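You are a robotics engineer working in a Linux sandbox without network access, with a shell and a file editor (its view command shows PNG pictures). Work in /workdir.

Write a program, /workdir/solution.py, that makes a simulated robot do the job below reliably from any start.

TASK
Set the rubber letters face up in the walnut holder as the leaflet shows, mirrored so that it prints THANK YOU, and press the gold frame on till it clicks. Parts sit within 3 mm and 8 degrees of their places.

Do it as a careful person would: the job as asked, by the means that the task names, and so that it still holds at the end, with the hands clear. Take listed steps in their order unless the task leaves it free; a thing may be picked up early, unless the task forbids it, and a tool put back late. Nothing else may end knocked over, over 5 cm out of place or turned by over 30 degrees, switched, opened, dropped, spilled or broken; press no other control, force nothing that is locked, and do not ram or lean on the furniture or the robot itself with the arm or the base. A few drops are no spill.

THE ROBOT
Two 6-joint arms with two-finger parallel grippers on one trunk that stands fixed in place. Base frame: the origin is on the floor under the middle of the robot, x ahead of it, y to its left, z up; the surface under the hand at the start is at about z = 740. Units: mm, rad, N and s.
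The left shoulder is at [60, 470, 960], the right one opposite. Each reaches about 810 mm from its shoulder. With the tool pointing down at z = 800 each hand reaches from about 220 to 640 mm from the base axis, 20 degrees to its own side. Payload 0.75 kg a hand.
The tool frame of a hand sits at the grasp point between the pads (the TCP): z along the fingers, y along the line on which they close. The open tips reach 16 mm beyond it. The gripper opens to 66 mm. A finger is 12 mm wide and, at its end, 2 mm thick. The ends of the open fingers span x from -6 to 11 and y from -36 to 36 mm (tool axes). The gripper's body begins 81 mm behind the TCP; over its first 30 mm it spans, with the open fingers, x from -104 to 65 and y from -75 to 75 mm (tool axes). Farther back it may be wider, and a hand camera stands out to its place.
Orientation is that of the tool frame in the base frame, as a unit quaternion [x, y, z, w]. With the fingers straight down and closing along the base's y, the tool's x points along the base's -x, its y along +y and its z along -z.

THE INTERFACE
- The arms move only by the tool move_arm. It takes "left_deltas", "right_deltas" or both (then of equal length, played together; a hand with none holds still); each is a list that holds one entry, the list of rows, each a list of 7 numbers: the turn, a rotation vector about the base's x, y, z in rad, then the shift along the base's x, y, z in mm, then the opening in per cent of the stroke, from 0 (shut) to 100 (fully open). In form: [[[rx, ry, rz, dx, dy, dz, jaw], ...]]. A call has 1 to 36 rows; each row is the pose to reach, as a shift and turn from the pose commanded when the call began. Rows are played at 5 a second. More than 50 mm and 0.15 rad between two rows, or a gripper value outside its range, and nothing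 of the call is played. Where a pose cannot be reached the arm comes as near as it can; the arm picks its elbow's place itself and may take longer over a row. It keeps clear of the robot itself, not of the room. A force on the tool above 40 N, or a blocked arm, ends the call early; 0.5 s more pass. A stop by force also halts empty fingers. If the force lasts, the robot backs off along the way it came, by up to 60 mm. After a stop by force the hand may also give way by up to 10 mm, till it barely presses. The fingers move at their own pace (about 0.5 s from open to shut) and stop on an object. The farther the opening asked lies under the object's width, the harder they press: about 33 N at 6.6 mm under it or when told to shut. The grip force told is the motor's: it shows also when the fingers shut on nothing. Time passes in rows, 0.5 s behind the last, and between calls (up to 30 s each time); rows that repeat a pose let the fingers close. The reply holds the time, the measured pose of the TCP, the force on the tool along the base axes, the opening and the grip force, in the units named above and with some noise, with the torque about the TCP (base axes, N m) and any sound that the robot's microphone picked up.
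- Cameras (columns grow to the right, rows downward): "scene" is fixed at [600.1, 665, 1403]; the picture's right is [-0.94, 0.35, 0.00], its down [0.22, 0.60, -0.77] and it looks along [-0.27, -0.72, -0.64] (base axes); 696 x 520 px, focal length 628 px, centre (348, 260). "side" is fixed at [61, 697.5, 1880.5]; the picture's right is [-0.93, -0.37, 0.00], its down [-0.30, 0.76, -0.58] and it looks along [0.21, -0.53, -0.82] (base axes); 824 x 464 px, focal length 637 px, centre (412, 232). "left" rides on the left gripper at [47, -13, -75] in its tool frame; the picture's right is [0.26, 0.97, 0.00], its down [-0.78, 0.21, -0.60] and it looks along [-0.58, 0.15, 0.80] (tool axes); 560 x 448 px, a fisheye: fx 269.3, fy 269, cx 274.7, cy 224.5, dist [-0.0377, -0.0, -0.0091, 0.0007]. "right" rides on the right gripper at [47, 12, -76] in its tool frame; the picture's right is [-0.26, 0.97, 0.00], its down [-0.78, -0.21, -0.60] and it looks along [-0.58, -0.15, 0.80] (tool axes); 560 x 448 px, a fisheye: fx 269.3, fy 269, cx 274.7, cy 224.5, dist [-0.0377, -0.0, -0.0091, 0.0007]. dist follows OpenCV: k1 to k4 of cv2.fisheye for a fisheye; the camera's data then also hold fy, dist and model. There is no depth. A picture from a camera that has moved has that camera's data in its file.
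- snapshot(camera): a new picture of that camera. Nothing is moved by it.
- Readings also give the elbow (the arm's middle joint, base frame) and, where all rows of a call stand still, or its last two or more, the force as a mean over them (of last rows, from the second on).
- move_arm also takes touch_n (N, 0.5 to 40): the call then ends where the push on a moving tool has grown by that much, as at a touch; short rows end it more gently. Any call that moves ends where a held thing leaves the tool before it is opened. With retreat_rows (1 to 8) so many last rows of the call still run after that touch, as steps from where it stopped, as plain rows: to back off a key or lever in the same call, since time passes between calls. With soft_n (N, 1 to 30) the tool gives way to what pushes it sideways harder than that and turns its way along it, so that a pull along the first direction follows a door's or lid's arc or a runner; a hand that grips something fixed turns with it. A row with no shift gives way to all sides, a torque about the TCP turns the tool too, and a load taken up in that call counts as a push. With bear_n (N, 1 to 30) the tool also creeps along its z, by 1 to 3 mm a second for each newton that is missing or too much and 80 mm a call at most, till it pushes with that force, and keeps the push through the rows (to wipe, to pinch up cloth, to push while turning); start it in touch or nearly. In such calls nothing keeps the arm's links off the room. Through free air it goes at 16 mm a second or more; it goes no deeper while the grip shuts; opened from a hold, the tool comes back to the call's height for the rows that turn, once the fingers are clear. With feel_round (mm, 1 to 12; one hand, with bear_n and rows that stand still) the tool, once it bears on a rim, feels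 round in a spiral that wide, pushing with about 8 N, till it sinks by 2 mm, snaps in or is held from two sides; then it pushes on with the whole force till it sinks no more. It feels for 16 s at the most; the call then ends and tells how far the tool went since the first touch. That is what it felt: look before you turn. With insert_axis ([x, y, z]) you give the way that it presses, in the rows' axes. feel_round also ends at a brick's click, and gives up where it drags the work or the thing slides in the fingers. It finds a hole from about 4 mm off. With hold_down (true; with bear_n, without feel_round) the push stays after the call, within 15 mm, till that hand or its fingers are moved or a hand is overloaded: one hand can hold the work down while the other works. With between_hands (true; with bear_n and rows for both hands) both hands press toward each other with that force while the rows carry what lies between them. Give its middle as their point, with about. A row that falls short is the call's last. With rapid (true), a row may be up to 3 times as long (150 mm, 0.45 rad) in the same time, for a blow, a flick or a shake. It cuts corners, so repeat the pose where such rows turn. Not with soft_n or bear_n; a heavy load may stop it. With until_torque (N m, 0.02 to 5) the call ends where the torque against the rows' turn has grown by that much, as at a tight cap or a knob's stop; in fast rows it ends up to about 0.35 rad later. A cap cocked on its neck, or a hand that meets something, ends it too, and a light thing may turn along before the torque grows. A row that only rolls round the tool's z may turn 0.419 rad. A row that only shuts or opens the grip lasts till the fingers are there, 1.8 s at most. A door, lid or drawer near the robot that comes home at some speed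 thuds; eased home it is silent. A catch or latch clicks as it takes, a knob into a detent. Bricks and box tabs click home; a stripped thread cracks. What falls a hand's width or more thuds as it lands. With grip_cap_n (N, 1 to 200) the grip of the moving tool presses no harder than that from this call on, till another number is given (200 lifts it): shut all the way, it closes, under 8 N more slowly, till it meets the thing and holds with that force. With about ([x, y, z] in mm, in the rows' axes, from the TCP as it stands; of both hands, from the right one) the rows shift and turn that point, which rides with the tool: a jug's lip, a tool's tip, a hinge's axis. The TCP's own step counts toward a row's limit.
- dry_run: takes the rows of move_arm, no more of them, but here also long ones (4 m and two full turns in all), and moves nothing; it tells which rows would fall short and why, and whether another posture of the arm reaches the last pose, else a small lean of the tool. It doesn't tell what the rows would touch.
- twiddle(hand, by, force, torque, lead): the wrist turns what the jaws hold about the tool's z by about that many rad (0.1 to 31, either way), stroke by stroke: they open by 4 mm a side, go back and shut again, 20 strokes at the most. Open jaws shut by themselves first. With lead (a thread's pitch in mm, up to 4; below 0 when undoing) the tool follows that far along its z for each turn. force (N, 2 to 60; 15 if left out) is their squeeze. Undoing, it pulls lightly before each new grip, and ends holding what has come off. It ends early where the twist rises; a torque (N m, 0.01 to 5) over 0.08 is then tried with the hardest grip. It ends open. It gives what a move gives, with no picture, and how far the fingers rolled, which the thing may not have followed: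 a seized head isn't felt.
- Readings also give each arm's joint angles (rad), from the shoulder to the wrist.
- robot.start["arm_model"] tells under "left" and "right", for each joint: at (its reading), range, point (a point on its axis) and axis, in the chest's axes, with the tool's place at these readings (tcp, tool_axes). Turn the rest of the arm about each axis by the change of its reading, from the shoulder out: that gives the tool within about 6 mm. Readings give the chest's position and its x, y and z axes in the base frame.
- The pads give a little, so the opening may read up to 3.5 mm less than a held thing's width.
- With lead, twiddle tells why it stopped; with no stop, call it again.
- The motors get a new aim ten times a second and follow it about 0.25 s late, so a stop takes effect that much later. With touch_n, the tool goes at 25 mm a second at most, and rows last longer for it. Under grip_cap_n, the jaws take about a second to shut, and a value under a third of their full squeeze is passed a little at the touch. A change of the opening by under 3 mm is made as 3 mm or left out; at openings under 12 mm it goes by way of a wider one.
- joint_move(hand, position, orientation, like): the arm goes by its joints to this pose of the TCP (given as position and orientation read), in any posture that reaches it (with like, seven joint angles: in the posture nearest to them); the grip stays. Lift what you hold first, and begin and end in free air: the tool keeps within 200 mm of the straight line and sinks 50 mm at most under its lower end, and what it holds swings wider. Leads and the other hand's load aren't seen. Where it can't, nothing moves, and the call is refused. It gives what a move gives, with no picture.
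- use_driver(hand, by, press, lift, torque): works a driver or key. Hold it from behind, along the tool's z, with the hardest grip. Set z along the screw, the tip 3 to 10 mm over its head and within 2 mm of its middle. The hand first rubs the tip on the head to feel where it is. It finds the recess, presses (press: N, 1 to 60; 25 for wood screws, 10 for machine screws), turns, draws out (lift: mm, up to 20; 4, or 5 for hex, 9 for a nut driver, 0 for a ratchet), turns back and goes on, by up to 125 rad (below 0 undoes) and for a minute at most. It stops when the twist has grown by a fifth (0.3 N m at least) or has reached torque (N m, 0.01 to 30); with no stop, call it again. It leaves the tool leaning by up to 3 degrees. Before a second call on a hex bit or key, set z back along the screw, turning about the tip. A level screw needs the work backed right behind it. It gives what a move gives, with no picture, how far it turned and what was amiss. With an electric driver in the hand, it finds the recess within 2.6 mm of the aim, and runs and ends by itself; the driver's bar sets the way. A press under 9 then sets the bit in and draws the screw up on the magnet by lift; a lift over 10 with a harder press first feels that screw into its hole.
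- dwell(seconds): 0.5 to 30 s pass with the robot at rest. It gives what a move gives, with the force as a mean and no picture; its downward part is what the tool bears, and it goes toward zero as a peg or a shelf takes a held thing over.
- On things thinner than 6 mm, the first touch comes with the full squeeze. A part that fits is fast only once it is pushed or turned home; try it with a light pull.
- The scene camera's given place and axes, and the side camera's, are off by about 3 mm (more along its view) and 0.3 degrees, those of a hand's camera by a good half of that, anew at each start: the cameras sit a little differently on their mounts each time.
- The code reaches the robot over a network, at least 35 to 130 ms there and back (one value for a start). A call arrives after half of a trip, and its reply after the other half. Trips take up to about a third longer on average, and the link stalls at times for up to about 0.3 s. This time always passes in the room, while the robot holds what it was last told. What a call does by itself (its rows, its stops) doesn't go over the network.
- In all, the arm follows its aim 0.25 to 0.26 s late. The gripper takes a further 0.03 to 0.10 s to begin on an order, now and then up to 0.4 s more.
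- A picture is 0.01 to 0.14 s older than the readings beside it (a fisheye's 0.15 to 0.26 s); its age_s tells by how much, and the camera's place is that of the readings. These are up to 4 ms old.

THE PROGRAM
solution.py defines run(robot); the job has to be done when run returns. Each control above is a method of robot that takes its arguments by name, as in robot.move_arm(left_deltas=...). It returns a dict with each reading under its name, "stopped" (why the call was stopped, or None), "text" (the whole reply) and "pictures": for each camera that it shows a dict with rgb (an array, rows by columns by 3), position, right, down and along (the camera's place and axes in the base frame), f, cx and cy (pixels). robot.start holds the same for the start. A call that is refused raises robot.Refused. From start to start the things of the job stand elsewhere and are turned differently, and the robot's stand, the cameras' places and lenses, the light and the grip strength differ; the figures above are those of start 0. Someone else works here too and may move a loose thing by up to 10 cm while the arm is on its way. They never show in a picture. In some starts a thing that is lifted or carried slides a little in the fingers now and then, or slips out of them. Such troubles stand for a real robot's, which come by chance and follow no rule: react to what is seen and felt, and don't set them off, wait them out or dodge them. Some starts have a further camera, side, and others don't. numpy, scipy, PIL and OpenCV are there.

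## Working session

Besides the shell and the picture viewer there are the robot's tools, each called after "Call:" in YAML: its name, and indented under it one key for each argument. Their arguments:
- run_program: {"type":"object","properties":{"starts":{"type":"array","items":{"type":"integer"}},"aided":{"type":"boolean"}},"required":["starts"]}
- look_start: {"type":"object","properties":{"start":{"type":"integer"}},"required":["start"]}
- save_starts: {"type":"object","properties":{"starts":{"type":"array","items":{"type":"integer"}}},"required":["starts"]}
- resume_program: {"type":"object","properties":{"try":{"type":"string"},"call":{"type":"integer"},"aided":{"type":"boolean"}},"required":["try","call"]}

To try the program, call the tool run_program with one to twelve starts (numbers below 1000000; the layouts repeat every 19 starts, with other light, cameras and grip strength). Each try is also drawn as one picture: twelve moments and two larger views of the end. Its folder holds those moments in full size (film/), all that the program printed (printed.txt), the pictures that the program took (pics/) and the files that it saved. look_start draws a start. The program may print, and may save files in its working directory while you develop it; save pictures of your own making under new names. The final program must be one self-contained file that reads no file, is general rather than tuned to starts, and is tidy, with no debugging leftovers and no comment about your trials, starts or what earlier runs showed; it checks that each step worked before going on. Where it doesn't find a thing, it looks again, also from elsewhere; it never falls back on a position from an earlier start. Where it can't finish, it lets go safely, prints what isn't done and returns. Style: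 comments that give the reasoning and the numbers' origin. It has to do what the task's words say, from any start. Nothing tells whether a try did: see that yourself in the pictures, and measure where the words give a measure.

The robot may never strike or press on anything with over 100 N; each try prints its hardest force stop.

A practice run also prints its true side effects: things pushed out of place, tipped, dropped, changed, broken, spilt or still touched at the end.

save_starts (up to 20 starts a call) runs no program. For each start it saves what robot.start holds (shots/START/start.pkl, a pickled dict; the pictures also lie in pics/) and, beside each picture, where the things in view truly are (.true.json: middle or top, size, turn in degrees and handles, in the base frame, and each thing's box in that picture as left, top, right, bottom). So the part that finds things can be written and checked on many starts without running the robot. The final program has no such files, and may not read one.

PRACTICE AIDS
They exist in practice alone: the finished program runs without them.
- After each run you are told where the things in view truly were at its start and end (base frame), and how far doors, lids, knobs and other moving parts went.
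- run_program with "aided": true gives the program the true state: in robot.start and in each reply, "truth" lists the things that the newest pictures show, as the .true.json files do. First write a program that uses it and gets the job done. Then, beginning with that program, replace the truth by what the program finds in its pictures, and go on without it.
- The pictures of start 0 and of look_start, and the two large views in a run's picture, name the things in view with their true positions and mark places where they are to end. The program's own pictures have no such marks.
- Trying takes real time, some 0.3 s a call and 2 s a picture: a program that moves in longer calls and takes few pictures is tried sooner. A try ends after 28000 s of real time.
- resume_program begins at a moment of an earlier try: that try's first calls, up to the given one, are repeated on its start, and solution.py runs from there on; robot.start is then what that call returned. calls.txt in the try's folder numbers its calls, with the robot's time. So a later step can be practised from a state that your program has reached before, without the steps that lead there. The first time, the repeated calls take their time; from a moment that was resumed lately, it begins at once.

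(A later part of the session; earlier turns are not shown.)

View /tmp/l.png

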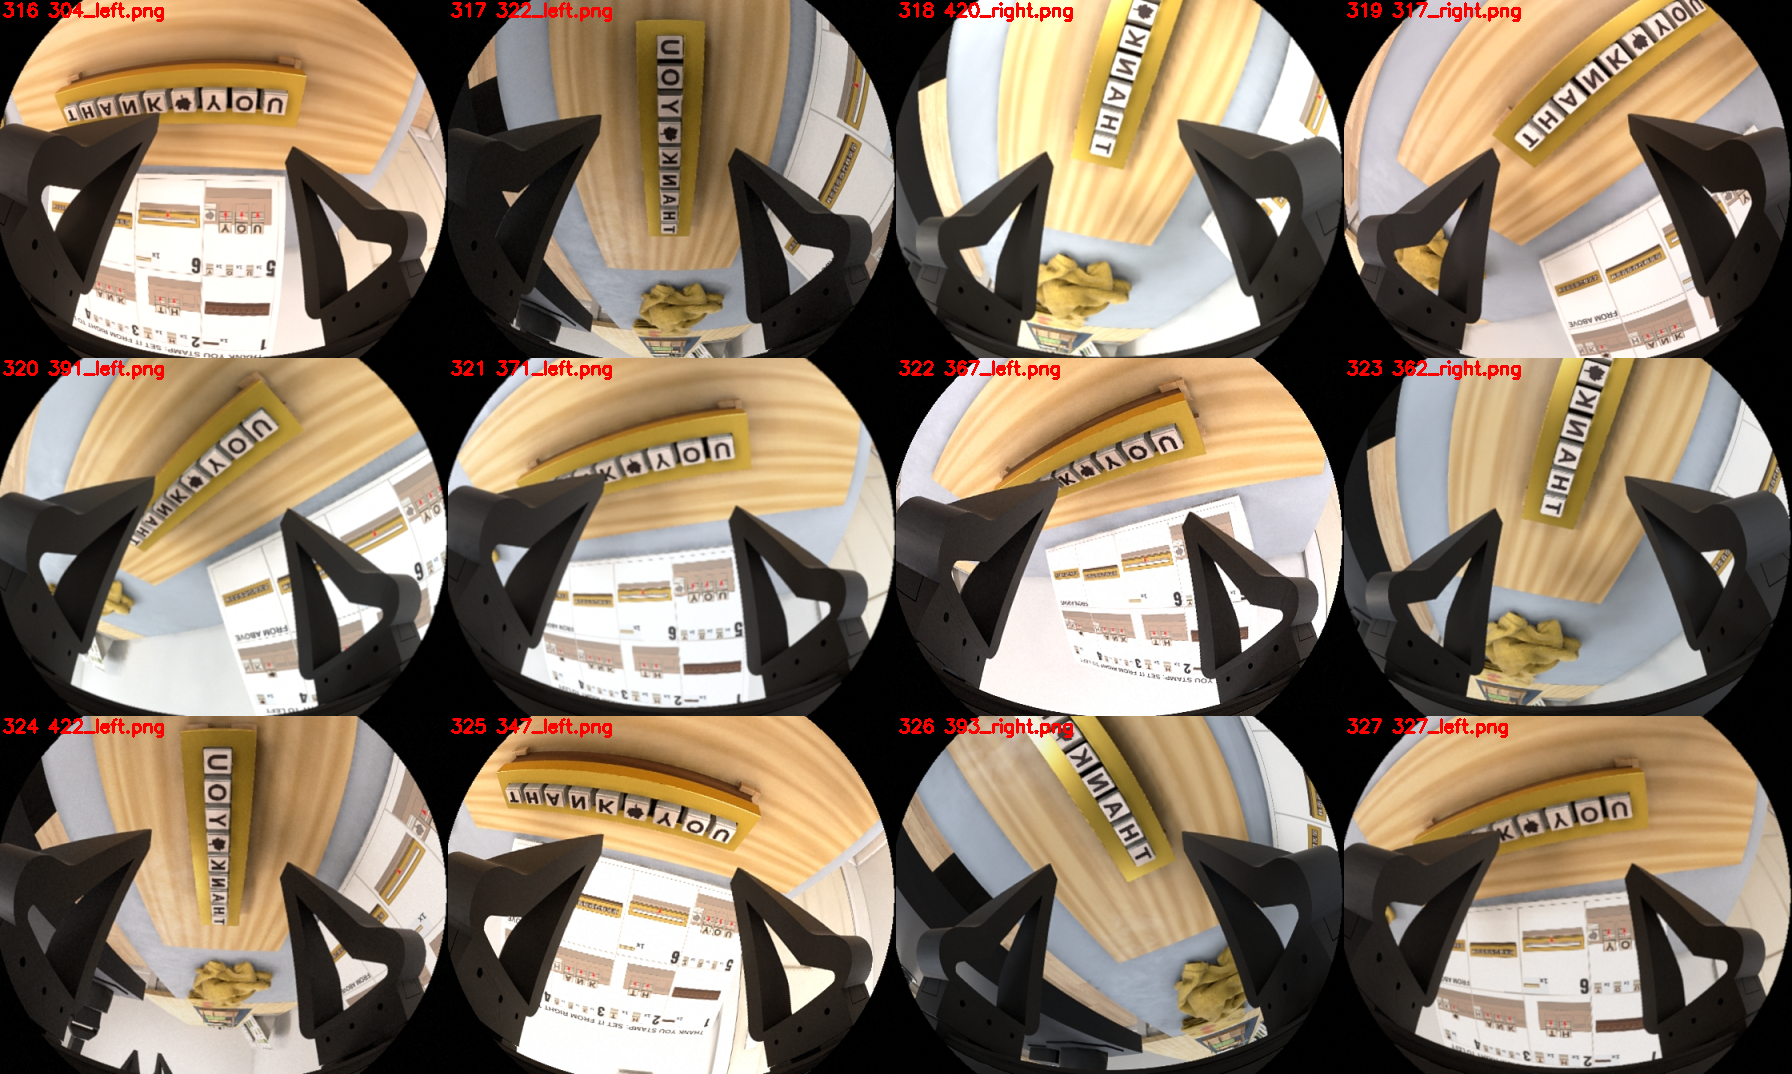

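```bash
cd /workdir; sed -n '1,600p' solution.py
```

```text
"""Sets the rubber letters in the walnut holder and presses the gold frame on.

Lengths are in mm, angles in rad. Unless a name says otherwise, places are given in
the board's frame: its origin lies on the table under the middle of the holder, x
points away from the robot, y runs along the holder to the robot's left, z is up.
"""
import functools
import re

import cv2
import numpy as np
from scipy.spatial.transform import Rotation

DEG = np.pi / 180
UP = np.array([0., 0., 1.])
RNG = np.random.default_rng(0)

# Sizes of the kit, as measured on its parts.
TABLE_Z = 740.                      # in the base frame; the hands refine it by sight
BOARD = np.array([120., 270.])      # half sizes
BOARD_TOP = 10.
HOLDER = np.array([22., 112.])
HOLDER_TOP = 40.
POCKET = np.array([12.5, 9.5])
POCKET_DEPTH = 12.
PITCH = 23.
FRAME = np.array([25., 115.])
FRAME_HEIGHT = 14.
WINDOW = np.array([9.7, 102.])
SHEET = np.array([211., 292.])      # the leaflet's half width and its length
SHEET_LEAN = 30 * DEG


# ---------------------------------------------------------------- poses

def rx(a):
    c, s = np.cos(a), np.sin(a)
    return np.array([[1, 0, 0], [0, c, -s], [0, s, c]])


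def ry(a):
    c, s = np.cos(a), np.sin(a)
    return np.array([[c, 0, s], [0, 1, 0], [-s, 0, c]])


def rz(a):
    c, s = np.cos(a), np.sin(a)
    return np.array([[c, -s, 0], [s, c, 0], [0, 0, 1]])


def rot(vector):
    return cv2.Rodrigues(np.array(vector, float))[0]


def rotvec(R):
    return Rotation.from_matrix(R).as_rotvec()


def pose(R=None, p=(0, 0, 0)):
    T = np.eye(4)
    if R is not None:
        T[:3, :3] = R
    T[:3, 3] = p
    return T


def inv(T):
    return pose(T[:3, :3].T, -T[:3, :3].T @ T[:3, 3])


def apply(T, points):
    return np.asarray(points, float) @ T[:3, :3].T + T[:3, 3]


def shifted(T, shift):
    return pose(T[:3, :3], T[:3, 3] + shift)


def moved(T, step, pivot):
    """T after a step of six numbers: a shift, and a turn about the pivot."""
    R = rot(step[3:])
    return pose(R, pivot + step[:3] - R @ pivot) @ T


def step_between(start, end, pivot):
    """The step that `moved` needs to get from one pose to the other."""
    M = end @ inv(start)
    return np.r_[apply(M, pivot) - pivot, rotvec(M[:3, :3])]


def spread(shift, turn):
    """Covariance of a step from its standard deviations in mm and degrees."""
    return np.diag(np.r_[np.ones(3) * shift, np.ones(3) * turn * DEG] ** 2)


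def norm(v):
    return np.linalg.norm(v, axis=-1)


def unit(v):
    return v / (norm(v)[..., None] + 1e-12)


def angle(a, b):
    return np.arccos(np.clip(unit(a) @ unit(b), -1, 1))


def box(low, high, T=None):
    """A box as (pose of its middle, half sizes); its corners are given in frame T."""
    low, high = np.array(low, float), np.array(high, float)
    middle = pose(p=(low + high) / 2)
    return (middle if T is None else T @ middle), (high - low) / 2


def hidden(points, eye, boxes):
    """Which points lie behind one of the boxes, seen from the eye."""
    hit = np.zeros(len(points), bool)
    for T, half in boxes:
        start = (points - T[:3, 3]) @ T[:3, :3]
        way = (eye - points) @ T[:3, :3] + 1e-9
        a, b = (-half - start) / way, (half - start) / way
        hit |= (np.minimum(np.maximum(a, b).min(1), 1)
                > np.maximum(np.minimum(a, b).max(1), 0))
    return hit


def distances(points, boxes):
    """Signed distance of each point from the nearest of the boxes."""
    T, half = np.array([b[0] for b in boxes]), np.array([b[1] for b in boxes])
    d = np.abs((points - T[:, None, :3, 3]) @ T[:, :3, :3]) - half[:, None]
    return (norm(np.maximum(d, 0)) + np.minimum(d.max(-1), 0)).min(0)


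# ---------------------------------------------------------------- pictures

# Edges are judged on the logarithm of the colour, so that the light cancels out.
# BRIGHT parts the walnut from what is round it, WARM (red over blue) the board from
# the table, GOLD (green over blue) the frame from the board. ANY takes a change of
# colour in either sense, for the pale blocks, which stand before all of these, and
# PALE the border of what has their colour: coarser, but not misled by grain or shadow.
BRIGHT, WARM, GOLD, ANY, PALE = range(5)
FEATURES = np.array([[1 / 3, 1 / 3, 1 / 3], [1, 0, -1], [0, 1, -1]], np.float32)
CONTRAST = np.array([0.25, 0.25, 0.35, 0.10, 0.4], np.float32)    # that of a clear edge


def sample(image, uv):
    """Bilinear values of an image at any array of pixel places; zero outside it."""
    flat = uv.reshape(-1, 2).astype(np.float32)
    grid = np.r_[flat, np.zeros((1024 - len(flat) % 1024, 2), np.float32)]
    values = cv2.remap(image, grid.reshape(-1, 1024, 2), None, cv2.INTER_LINEAR)
    return values.reshape(len(grid), -1)[:len(flat)].reshape(uv.shape[:-1] + image.shape[2:])


def blur(image, sigma):
    return cv2.GaussianBlur(image, (0, 0), sigma)


def ramp(values, zero, one):
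    return np.clip((values - zero) / (one - zero), 0, 1)


def slopes(image):
    return cv2.Sobel(image, -1, 1, 0) / 8, cv2.Sobel(image, -1, 0, 1) / 8


class Lens:
    """Maps between points in a camera's frame and its pixels."""

    def __init__(self, picture):
        self.f = np.array([picture["f"], picture.get("fy", picture["f"])])
        self.centre = np.array([picture["cx"], picture["cy"]])
        self.dist = picture.get("dist")
        self.size = np.array(picture["rgb"].shape[1::-1])

    def stretch(self, theta):
        t, k = theta * theta, self.dist
        return 1 + t * (k[0] + t * (k[1] + t * (k[2] + t * k[3])))

    def pixels(self, X):
        if self.dist is None:
            return X[..., :2] / np.maximum(X[..., 2:], 1) * self.f + self.centre
        r = np.hypot(X[..., 0], X[..., 1]) + 1e-9
        theta = np.minimum(np.arctan2(r, X[..., 2]), 1.5)
        return X[..., :2] * (theta * self.stretch(theta) / r)[..., None] * self.f + self.centre

    def rays(self, uv):
        x = (np.asarray(uv, float) - self.centre) / self.f
        if self.dist is None:
            return unit(np.concatenate([x, np.ones_like(x[..., :1])], -1))
        r = theta = norm(x)
        for _ in range(8):
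            theta = r / self.stretch(theta)
        return np.concatenate([unit(x) * np.sin(theta)[..., None], np.cos(theta)[..., None]], -1)

    def frame_mask(self):
        """The pixels that show the room: a fisheye's picture is a disc."""
        mask = np.zeros(self.size[::-1], np.float32)
        mask[3:-3, 3:-3] = 1
        if self.dist is not None:
            v, u = np.indices(mask.shape)
            mask[np.hypot(u - self.centre[0], v - self.centre[1]) > self.size[0] / 2 - 9] = 0
        return mask


def camera_pose(picture):
    axes = np.array([picture["right"], picture["down"], picture["along"]]).T
    return pose(Rotation.from_matrix(axes).as_matrix(), picture["position"])


def beyond_board(points):
    return (np.abs(points[..., :2]) - BOARD).max(-1)


def local_median(colours, counts, usual):
    """For each cell of a map, the median of the colours that count within some five
    cells of it (by Weiszfeld's iteration); where there are none, the usual colour."""
    level = usual
    for _ in range(6):
        weight = counts / (norm(colours - level) + 0.03)
        level = ((blur(colours * weight[..., None], 5) + 0.1 * usual)
                 / (blur(weight, 5) + 0.1)[..., None])
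    return level


class View:
    """A picture, the pose T of its camera, and a mask of the pixels that count."""

    def __init__(self, picture, T):
        self.lens = Lens(picture)
        self.T = T
        self.rgb = picture["rgb"].astype(np.float32)
        self.log = np.log(self.rgb + 10)        # the 10 keeps the grain of black down
        self.mask = self.lens.frame_mask()
        self.placed = False         # whether the board in it has confirmed T
        self.fields = {}

    @property
    def eye(self):
        return self.T[:3, 3]

    def project(self, points):
        return self.lens.pixels((points - self.eye) @ self.T[:3, :3])

    def sees(self, points):
        return sample(self.mask, self.project(points)) > 0.99

    def on_plane(self, uv, z):
        rays = self.lens.rays(uv) @ self.T[:3, :3].T
        return self.eye + rays * ((z - self.eye[2]) / np.minimum(rays[..., 2], -1e-3))[..., None]

    def backdrops(self, colour):
        """The colour that the bare board and the bare table would have at each pixel.
        Shadows and glare change them from place to place."""
        xs, ys = np.arange(-176, 140, 8.), np.arange(-320, 310, 8.)
        points = grid(xs, ys, [BOARD_TOP / 2]).reshape(len(xs), len(ys), 3)
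        values = np.float64(sample(colour, self.project(points)))
        on = [self.sees(points) & (beyond_board(points) * side > 6) for side in (-1, 1)]
        board, table = values[on[0]], values[on[1]]
        apart = np.array([0.58, 0.22, -0.2])    # board less table, if one is out of view
        board = np.median(board if len(board) > 12 else np.r_[board, table + apart], 0)
        table = np.median(table, 0) if len(table) > 12 else board - apart
        cells = (self.coarse_places()[..., 1::-1] - [ys[0], xs[0]]) / 8
        cells = np.clip(cells, 0, [len(ys) - 1, len(xs) - 1])
        for where, usual, leeway in zip(on, (board, table), ([0.3, 0.2, 0.5], [0.12, 0.07, 0.5])):
            level = local_median(values, where & (np.abs(values - usual) < leeway).all(-1), usual)
            yield cv2.resize(sample(np.float32(level), cells), tuple(self.lens.size))

    def coarse_places(self):
        """The places on the table that every eighth pixel shows."""
        return self.on_plane(np.indices(self.lens.size // 8).T * 8 + 3.5, 0)

    def pale(self):
        """How much each pixel has a block's colour. In red over blue, the blocks lie 0.2
        to 0.6 of the way from table to board; a glaring one outshines the table."""
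        colour = blur(self.log, 0.8) @ np.float32([FEATURES[WARM], [1, -1, 0], FEATURES[BRIGHT]]).T
        board, table = self.backdrops(colour)
        scale = np.maximum(board - table, np.float32([0.2, 0.1, 1]))
        warm, red, bright = np.moveaxis((colour - table) / scale, -1, 0)
        # Well off the board the floor may show. It is as warm as a block, but redder.
        floor = ramp(beyond_board(self.coarse_places()), 20, 30)
        floor = cv2.resize(floor, tuple(self.lens.size)) * ramp(red, 0.35, 0.55)
        # Where the camera clips to white, block and table may look alike.
        glare = np.maximum(ramp(bright, 0.05, 0.11),
                           0.7 * ramp(blur(self.rgb.min(-1), 1.), 251, 254.5))
        return np.float32(np.maximum(ramp(warm, 0.08, 0.17), glare)
                          * ramp(warm, 0.76, 0.6) * (1 - floor))

    def field(self, kind, sigma):
        """Edge vectors of one kind, about 1 long on a clear edge, spread over sigma
        pixels. For ANY the angle is doubled, so that the sense drops out."""
        if (kind, 0) not in self.fields:
            if kind == ANY:
                gx, gy = slopes(blur(self.log, 0.7))
                a, b = (gx * gx - gy * gy).mean(2), 2 * (gx * gy).mean(2)
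                size = np.sqrt(np.hypot(a, b))
            else:
                a, b = slopes(blur(-self.pale if kind == PALE else self.log @ FEATURES[kind], 1.0))
                size = np.hypot(a, b)
            size = (size * 3.5 / CONTRAST[kind]) ** 2       # an edge is 3.5 pixels wide
            scale = size / (1 + size) * self.mask / (np.hypot(a, b) + 1e-9)
            self.fields[kind, 0] = np.dstack([a * scale, b * scale])
        if (kind, sigma) not in self.fields:
            spread_out = blur(self.fields[kind, 0], sigma)
            self.fields[kind, sigma] = spread_out * np.float32(np.hypot(1, sigma / 1.8))
        return self.fields[kind, sigma]


# ---------------------------------------------------------------- fitting outlines

# An outline is an array with a row for each sample along a thing's edges: the point,
# the edge's direction, the side on which the feature is higher, its kind, a weight.
POINT, ALONG, SIDE, KIND, WEIGHT = slice(0, 3), slice(3, 6), slice(6, 9), 9, 10


def edge(a, b, side, kind, gap, weight=1., trim=1.2):
    """Samples about `gap` apart from a to b, kept `trim` away from the corners."""
    a, b = np.array(a, float), np.array(b, float)
    length = norm(b - a)
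    count = max(1, round((length - 2 * trim) / gap))
    s = trim + (np.arange(count) + 0.5) / count * (length - 2 * trim)
    along = (b - a) / length
    return np.c_[a + s[:, None] * along, np.tile(np.r_[along, side, kind, weight], (count, 1))]


def carried(outline, T):
    """A thing's outline, carried to where the thing has the pose T."""
    return np.c_[apply(T, outline[:, POINT]), outline[:, ALONG] @ T[:3, :3].T,
                 outline[:, SIDE] @ T[:3, :3].T, outline[:, KIND:]]


def box_outline(low, high, eye, kind, sense, gap, foot=1., crease=0.):
    """The silhouette of a box; sense is 1 where the feature is higher outside. Its
    foot edges, and the creases under its lit top, get weights of their own."""
    ends = np.array([low, high], float)
    rows = []
    for axis in range(3):
        i, j = (axis + 1) % 3, (axis + 2) % 3
        for a, b in ((0, 0), (0, 1), (1, 0), (1, 1)):
            start, out = ends[0].copy(), np.zeros(3)
            start[i], start[j], out[i], out[j] = ends[a, i], ends[b, j], 2 * a - 1, 2 * b - 1
            end = start.copy()
            end[axis] = high[axis]
            facing = (eye - start) * out > 0
            if facing[i] != facing[j]:
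                rows.append(edge(start, end, out * sense, kind, gap,
                                 foot if out[2] < 0 else 1.))
            elif facing[i] and crease and out[2] > 0:
                rows.append(edge(start, end, UP - out, BRIGHT, gap, crease))
    return np.concatenate(rows)


def linearise(view, outline, T, pivot):
    """Pixels, their normals, their derivatives by a step of T, and pixels per mm."""
    points = apply(T, outline[:, POINT])
    uv = view.project(points)
    J = np.stack([view.project(points + d * 0.01) - uv for d in np.eye(3)], -1) / 0.01
    along = np.einsum("nij,nj->ni", J, outline[:, ALONG] @ T[:3, :3].T)
    side = np.einsum("nij,nj->ni", J, outline[:, SIDE] @ T[:3, :3].T)
    normal = unit(np.c_[along[:, 1], -along[:, 0]])
    normal *= np.where((normal * side).sum(1) < 0, -1, 1)[:, None]
    return uv, normal, np.concatenate([J, np.cross((points - pivot)[:, None], J)], -1), norm(along)


def response(view, uv, normal, kind, sigma):
    """How well the picture's edges agree with samples of one kind, from 0 to 1."""
    if kind == ANY:
        x, y = normal[..., 0], normal[..., 1]
        normal = np.stack([x * x - y * y, 2 * x * y], -1)
    return np.maximum((sample(view.field(kind, sigma), uv) * normal).sum(-1), 0)


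def search(view, outline_at, start, pivot, cov, sigmas=(8, 5, 3, 2), count=600):
    """The pose near `start` whose outline best meets the picture's edges: random
    steps drawn from cov, the best of which are bred on ever sharper edges."""
    info = np.linalg.inv(cov)
    steps, T = np.zeros((1, 6)), start
    for level, sigma in enumerate(sigmas):
        outline = outline_at(T, view.eye)
        uv, normal, J, scale = linearise(view, outline, T, pivot)
        near = np.flatnonzero((np.abs(uv - view.lens.size / 2) < view.lens.size / 2 + 15).all(1))
        if len(near) < 8:
            return T
        near = RNG.permutation(near)[:300]
        outline, uv, normal, J = outline[near], uv[near], normal[near], J[near]
        weight = outline[:, WEIGHT] * np.minimum(scale[near], 1)
        here = step_between(start, T, pivot)
        across = np.einsum("ni,nij->nj", normal, J)
        metric = across.T @ across / len(across)
        for turn, reach in enumerate((0.8, 0.8, 0.4)):
            if level == turn == 0:
                new = RNG.multivariate_normal(np.zeros(6), cov, 5 * count)
            else:
                jitter = np.linalg.inv(2 * info + metric / (sigma * reach) ** 2)
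                new = (steps[RNG.integers(len(steps), size=count)]
                       + RNG.normal(size=(count, 6)) @ np.linalg.cholesky(jitter).T)
            steps = np.r_[steps, new]
            score = -0.5 * np.einsum("ni,ij,nj->n", steps, info, steps)
            for kind in np.unique(outline[:, KIND]).astype(int):
                i = outline[:, KIND] == kind
                shift = ((steps - here) @ J[i].reshape(-1, 6).T).reshape(len(steps), -1, 2)
                score += response(view, uv[i] + shift, normal[i], kind, sigma) @ weight[i]
            steps = steps[np.argsort(-score)[:20]]
        T = moved(start, steps[0], pivot)
    return T


def agreement(view, outline, R, places, sigma):
    """For each place, the weight of the outline, turned by R, that meets an edge there."""
    points = (outline[:, POINT] @ R.T) + places[:, None]
    uv = view.project(points)
    along = view.project(points + outline[:, ALONG] @ R.T) - uv
    side = view.project(points + outline[:, SIDE] @ R.T) - uv
    normal = unit(along[..., ::-1] * [1, -1])
    normal *= np.sign((normal * side).sum(-1))[..., None]
    weight = outline[:, WEIGHT] * np.minimum(norm(along), 1)
    kinds = outline[:, KIND]
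    return sum((response(view, uv[:, kinds == kind], normal[:, kinds == kind], int(kind), sigma)
                * weight[:, kinds == kind]).sum(1) for kind in np.unique(kinds))


def grid(*axes):
    return np.stack(np.meshgrid(*axes, indexing="ij"), -1).reshape(-1, len(axes))


def sweep(views, outline, places, yaws, sigma, count=4):
    """The level poses, of all these, at which an outline fits best: at most one for
    each yaw, the best first."""
    best = []
    for yaw in yaws:
        score = sum(agreement(view, outline, rz(yaw), places, sigma) for view in views)
        best.append((score.max(), pose(rz(yaw), places[score.argmax()])))
    return [T for _, T in sorted(best, key=lambda pair: -pair[0])[:count]]


def find_edges(view, uv, normal, kinds, reach):
    """Offset along each normal to the nearest fitting edge, and its clarity (0 to 1)."""
    t = np.arange(-reach - 1.5, reach + 1.6, 0.5)
    along = np.c_[-normal[:, 1], normal[:, 0]]
    profile = sum(sample(view.rgb, (uv + s * along)[:, None] + t[:, None] * normal[:, None])
                  for s in (-1.2, 0, 1.2)) / 3
    log = np.log(profile + 10)
    change = log[:, 4:] - log[:, :-4]
    signed = np.einsum("ntc,nc->nt", change, FEATURES[np.minimum(kinds, GOLD)])
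    signed = np.where((kinds == ANY)[:, None], norm(change) / 3 ** 0.5, signed)
    clarity = np.tanh(1.5 * signed / CONTRAST[kinds][:, None])
    # The blur mixes plain colours, not logarithms: the edge lies at their steepest.
    steep, t = norm(profile[:, 4:] - profile[:, :-4]), t[2:-2]
    peak = (steep[:, 1:-1] >= steep[:, :-2]) & (steep[:, 1:-1] > steep[:, 2:])
    merit = np.where(peak, (clarity * np.exp(-0.5 * (t / reach) ** 2))[:, 1:-1], -1)
    rows, best = np.arange(len(uv)), merit.argmax(1) + 1
    a, b, c = (steep[rows, best + k] for k in (-1, 0, 1))
    good = merit.max(1) > 0.15
    offset = np.where(good, t[best] + 0.25 * (a - c) / np.minimum(a - 2 * b + c, -1e-6), 0)
    good &= sample(view.mask, uv + normal * offset[:, None]) > 0.99
    return offset, np.where(good, clarity[rows, best], 0)


class Fit:
    """A fitted pose T; `info` is what the pictures tell about a step from it, `seen`
    the weight of the outline in view and `share` the part of that found there."""

    def __init__(self, T, info, seen, share):
        self.T, self.info, self.seen, self.share = T, info, seen, share


def refine(views, outline_at, T, start, pivot, cov, reaches=(4, 3, 2, 2)):
    """Robust least squares from T on edges found to a fraction of a pixel, with a
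    prior of covariance cov about `start`."""
    prior = np.linalg.inv(cov)
    for reach in reaches:
        parts = []
        for view in views:
            outline = outline_at(T, view.eye)
            outline = outline[view.sees(apply(T, outline[:, POINT]))]
            if len(outline):
                uv, normal, J, scale = linearise(view, outline, T, pivot)
                offset, clarity = find_edges(view, uv, normal, outline[:, KIND].astype(int), reach)
                parts.append(np.c_[np.einsum("ni,nij->nj", normal, J), offset, clarity,
                                   outline[:, WEIGHT] * np.minimum(scale, 1)])
        if not parts:
            return Fit(T, np.zeros((6, 6)), 0., 0.)
        rows = np.concatenate(parts)
        A, (offset, clarity, weight) = rows[:, :6], rows[:, 6:].T
        pull, step = prior @ step_between(start, T, pivot), np.zeros(6)
        for _ in range(5):
            agree = clarity / (1 + ((offset - A @ step) / (0.4 * reach)) ** 2) ** 2
            weighted = A.T * (agree * weight)
            step = np.linalg.solve(weighted @ A + prior, weighted @ offset - pull)
        T = moved(T, step, pivot)
    return Fit(T, weighted @ A, weight.sum(), agree @ weight / (weight.sum() + 1e-9))


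def fit_outline(view, outline_at, start, pivot, cov, sigmas=(8, 5, 3, 2), count=300):
    T = search(view, outline_at, start, pivot, cov, sigmas, count)
    return refine([view], outline_at, T, start, pivot, cov)


# ---------------------------------------------------------------- the hand's shape

STROKE = 66.
# Corners of a finger in the tool frame, with y counted outward from half the opening,
# as triangulated in the hand cameras' pictures: its blade, and its root.
BLADE = np.array([[-0.1, -1, 13.6], [9.7, -0.9, 13.7], [8.6, 1.5, 15.7], [0, 1.5, 15.7],
                  [-22.3, 5.1, -49], [20, 6, -39], [18, 19.3, -29.2], [-20, 20, -35]])
ROOT = np.array([[20, 6, -39], [18, 19.3, -29.2], [-22.3, 5.1, -49], [28, 6, -47],
                 [28, 26, -47], [24, 27, -72], [21, 5, -72], [-28, 5, -72]])
PAD = np.array([4., 0., 10.])       # the middle of the fingers' last 10 mm, where they grip
# Rail, housing, camera and wrist: they fill the span that the robot's data give.
BODY = (([-30, -75, -111], [30, 75, -72]), ([-112, -26, -140], [-30, 26, -81]),
        ([30, -28, -111], [65, 28, -68]), ([-38, -38, -235], [38, 38, -111]))


def finger(corners, width, side):
    return (corners + [0, width / 2, 0]) * [1, side, 1]


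def lines(corners, pairs, count):
    return np.concatenate([np.linspace(corners[i], corners[j], count) for i, j in pairs])


def finger_outline(width):
    """The three edges of each finger that always stand against the room."""
    rows = []
    for side in (-1, 1):
        p = finger(BLADE, width, side)
        rows += [edge(p[0], p[4], [-1, -side, 0], BRIGHT, 1.5),
                 edge(p[0], p[1], [0, -side, 1], BRIGHT, 0.7),
                 edge(p[2], p[6], [1, side, 0], BRIGHT, 1.5)]
    return np.concatenate(rows)


def mask_hull(view, points, margin):
    """Takes what the points cover, and a margin in pixels, out of the view's mask."""
    hull = cv2.convexHull(np.round(view.project(points) * 8).astype(np.int32))
    cv2.fillConvexPoly(view.mask, hull, 0, shift=3)
    cv2.polylines(view.mask, [hull], True, 0, 2 * margin, shift=3)


def mask_fingers(view, tool, width):
    pairs = [(i, j) for i in range(8) for j in range(i)]
    for side in (-1, 1):
        for part in (BLADE, ROOT):
            mask_hull(view, apply(tool, lines(finger(part, width, side), pairs, 5)), 4)
    view.mask[-45:] = 0             # the gripper's body


@functools.lru_cache(None)
def hand_spheres(width):
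    """The hand as balls (x, y, z, radius) that include the room it should be given:
    little at the fingertips, which are guided by sight, 7 mm round the body."""
    balls = []
    for side in (-1, 1):
        blade = lines(finger(BLADE, width, side), ((0, 4), (1, 5), (2, 6), (3, 7)), 9)
        balls.append(np.c_[blade, 1 + (16 - blade[:, 2]) / 16])
        balls.append(np.c_[finger(ROOT, width, side), np.full(len(ROOT), 7)])
    for low, high in BODY:
        axes = [np.linspace(a + 9, b - 9, int(np.ceil((b - a - 18) / 24)) + 1)
                for a, b in zip(low, high)]
        middles = grid(*axes)
        balls.append(np.c_[middles, np.full(len(middles), 19)])
    return np.concatenate(balls)


def clearance(tool, width, solids, load=np.zeros((0, 4))):
    """The least gap between the solids and the hand with its load, beyond their room."""
    balls = np.r_[hand_spheres(round(width)), load]
    return (distances(apply(tool, balls[:, :3]), solids) - balls[:, 3]).min()


# ---------------------------------------------------------------- the arm's kinematics

# The links and joint ranges of robot.start["arm_model"], in one sense for both arms.
SHOULDER = {"left": np.array([60., 470, 960]), "right": np.array([60., -470, 960])}
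SENSE = {"left": np.array([-1, 1, 1, -1, 1, -1]), "right": np.ones(6)}
UPPER_ARM, FOREARM, WRIST_TO_TCP = np.array([59.6, 0, 300]), 300., 199.7
# The ranges are cut to keep the elbow bent (straight at 0.2) and the wrist unflipped.
LOWEST = np.array([-2.9, -1.6, 0.5, -1.5, 0.3, -2.95])
HIGHEST = np.array([2.9, 1.15, 2.75, 1.5, 2.1, 2.95])
# The robot keeps these points of its hand out of a bar across its front, which ends at
# x = 200 and z = 860 of the base frame; both are fitted to what dry_run refuses.
GUARDED = np.concatenate([np.linspace([0, 17 * y, 16], [16 * x, 58 * y, -91], 8)
                          for x in (-1, 1) for y in (-1, 1)]
                         + [grid([-32, 38], [-17, 17], [-64, -94]), [[-95, 0, -118]]])


def chain(hand, q):
    """The tool's pose in the base frame, and a point and the axis of each joint."""
    waist = rz(q[0])
    upper = waist @ ry(q[1])
    fore = upper @ ry(q[2])
    wrist = fore @ rz(q[3]) @ ry(q[4])
    shoulder = SHOULDER[hand]
    elbow = shoulder + upper @ UPPER_ARM
    centre = elbow + fore[:, 2] * FOREARM
    return (pose(wrist @ rz(q[5]), centre + wrist[:, 2] * WRIST_TO_TCP),
            np.array([shoulder, shoulder, elbow, centre, centre, centre]),
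            np.array([UP, waist[:, 1], waist[:, 1], fore[:, 2], wrist[:, 1], wrist[:, 2]]))
```

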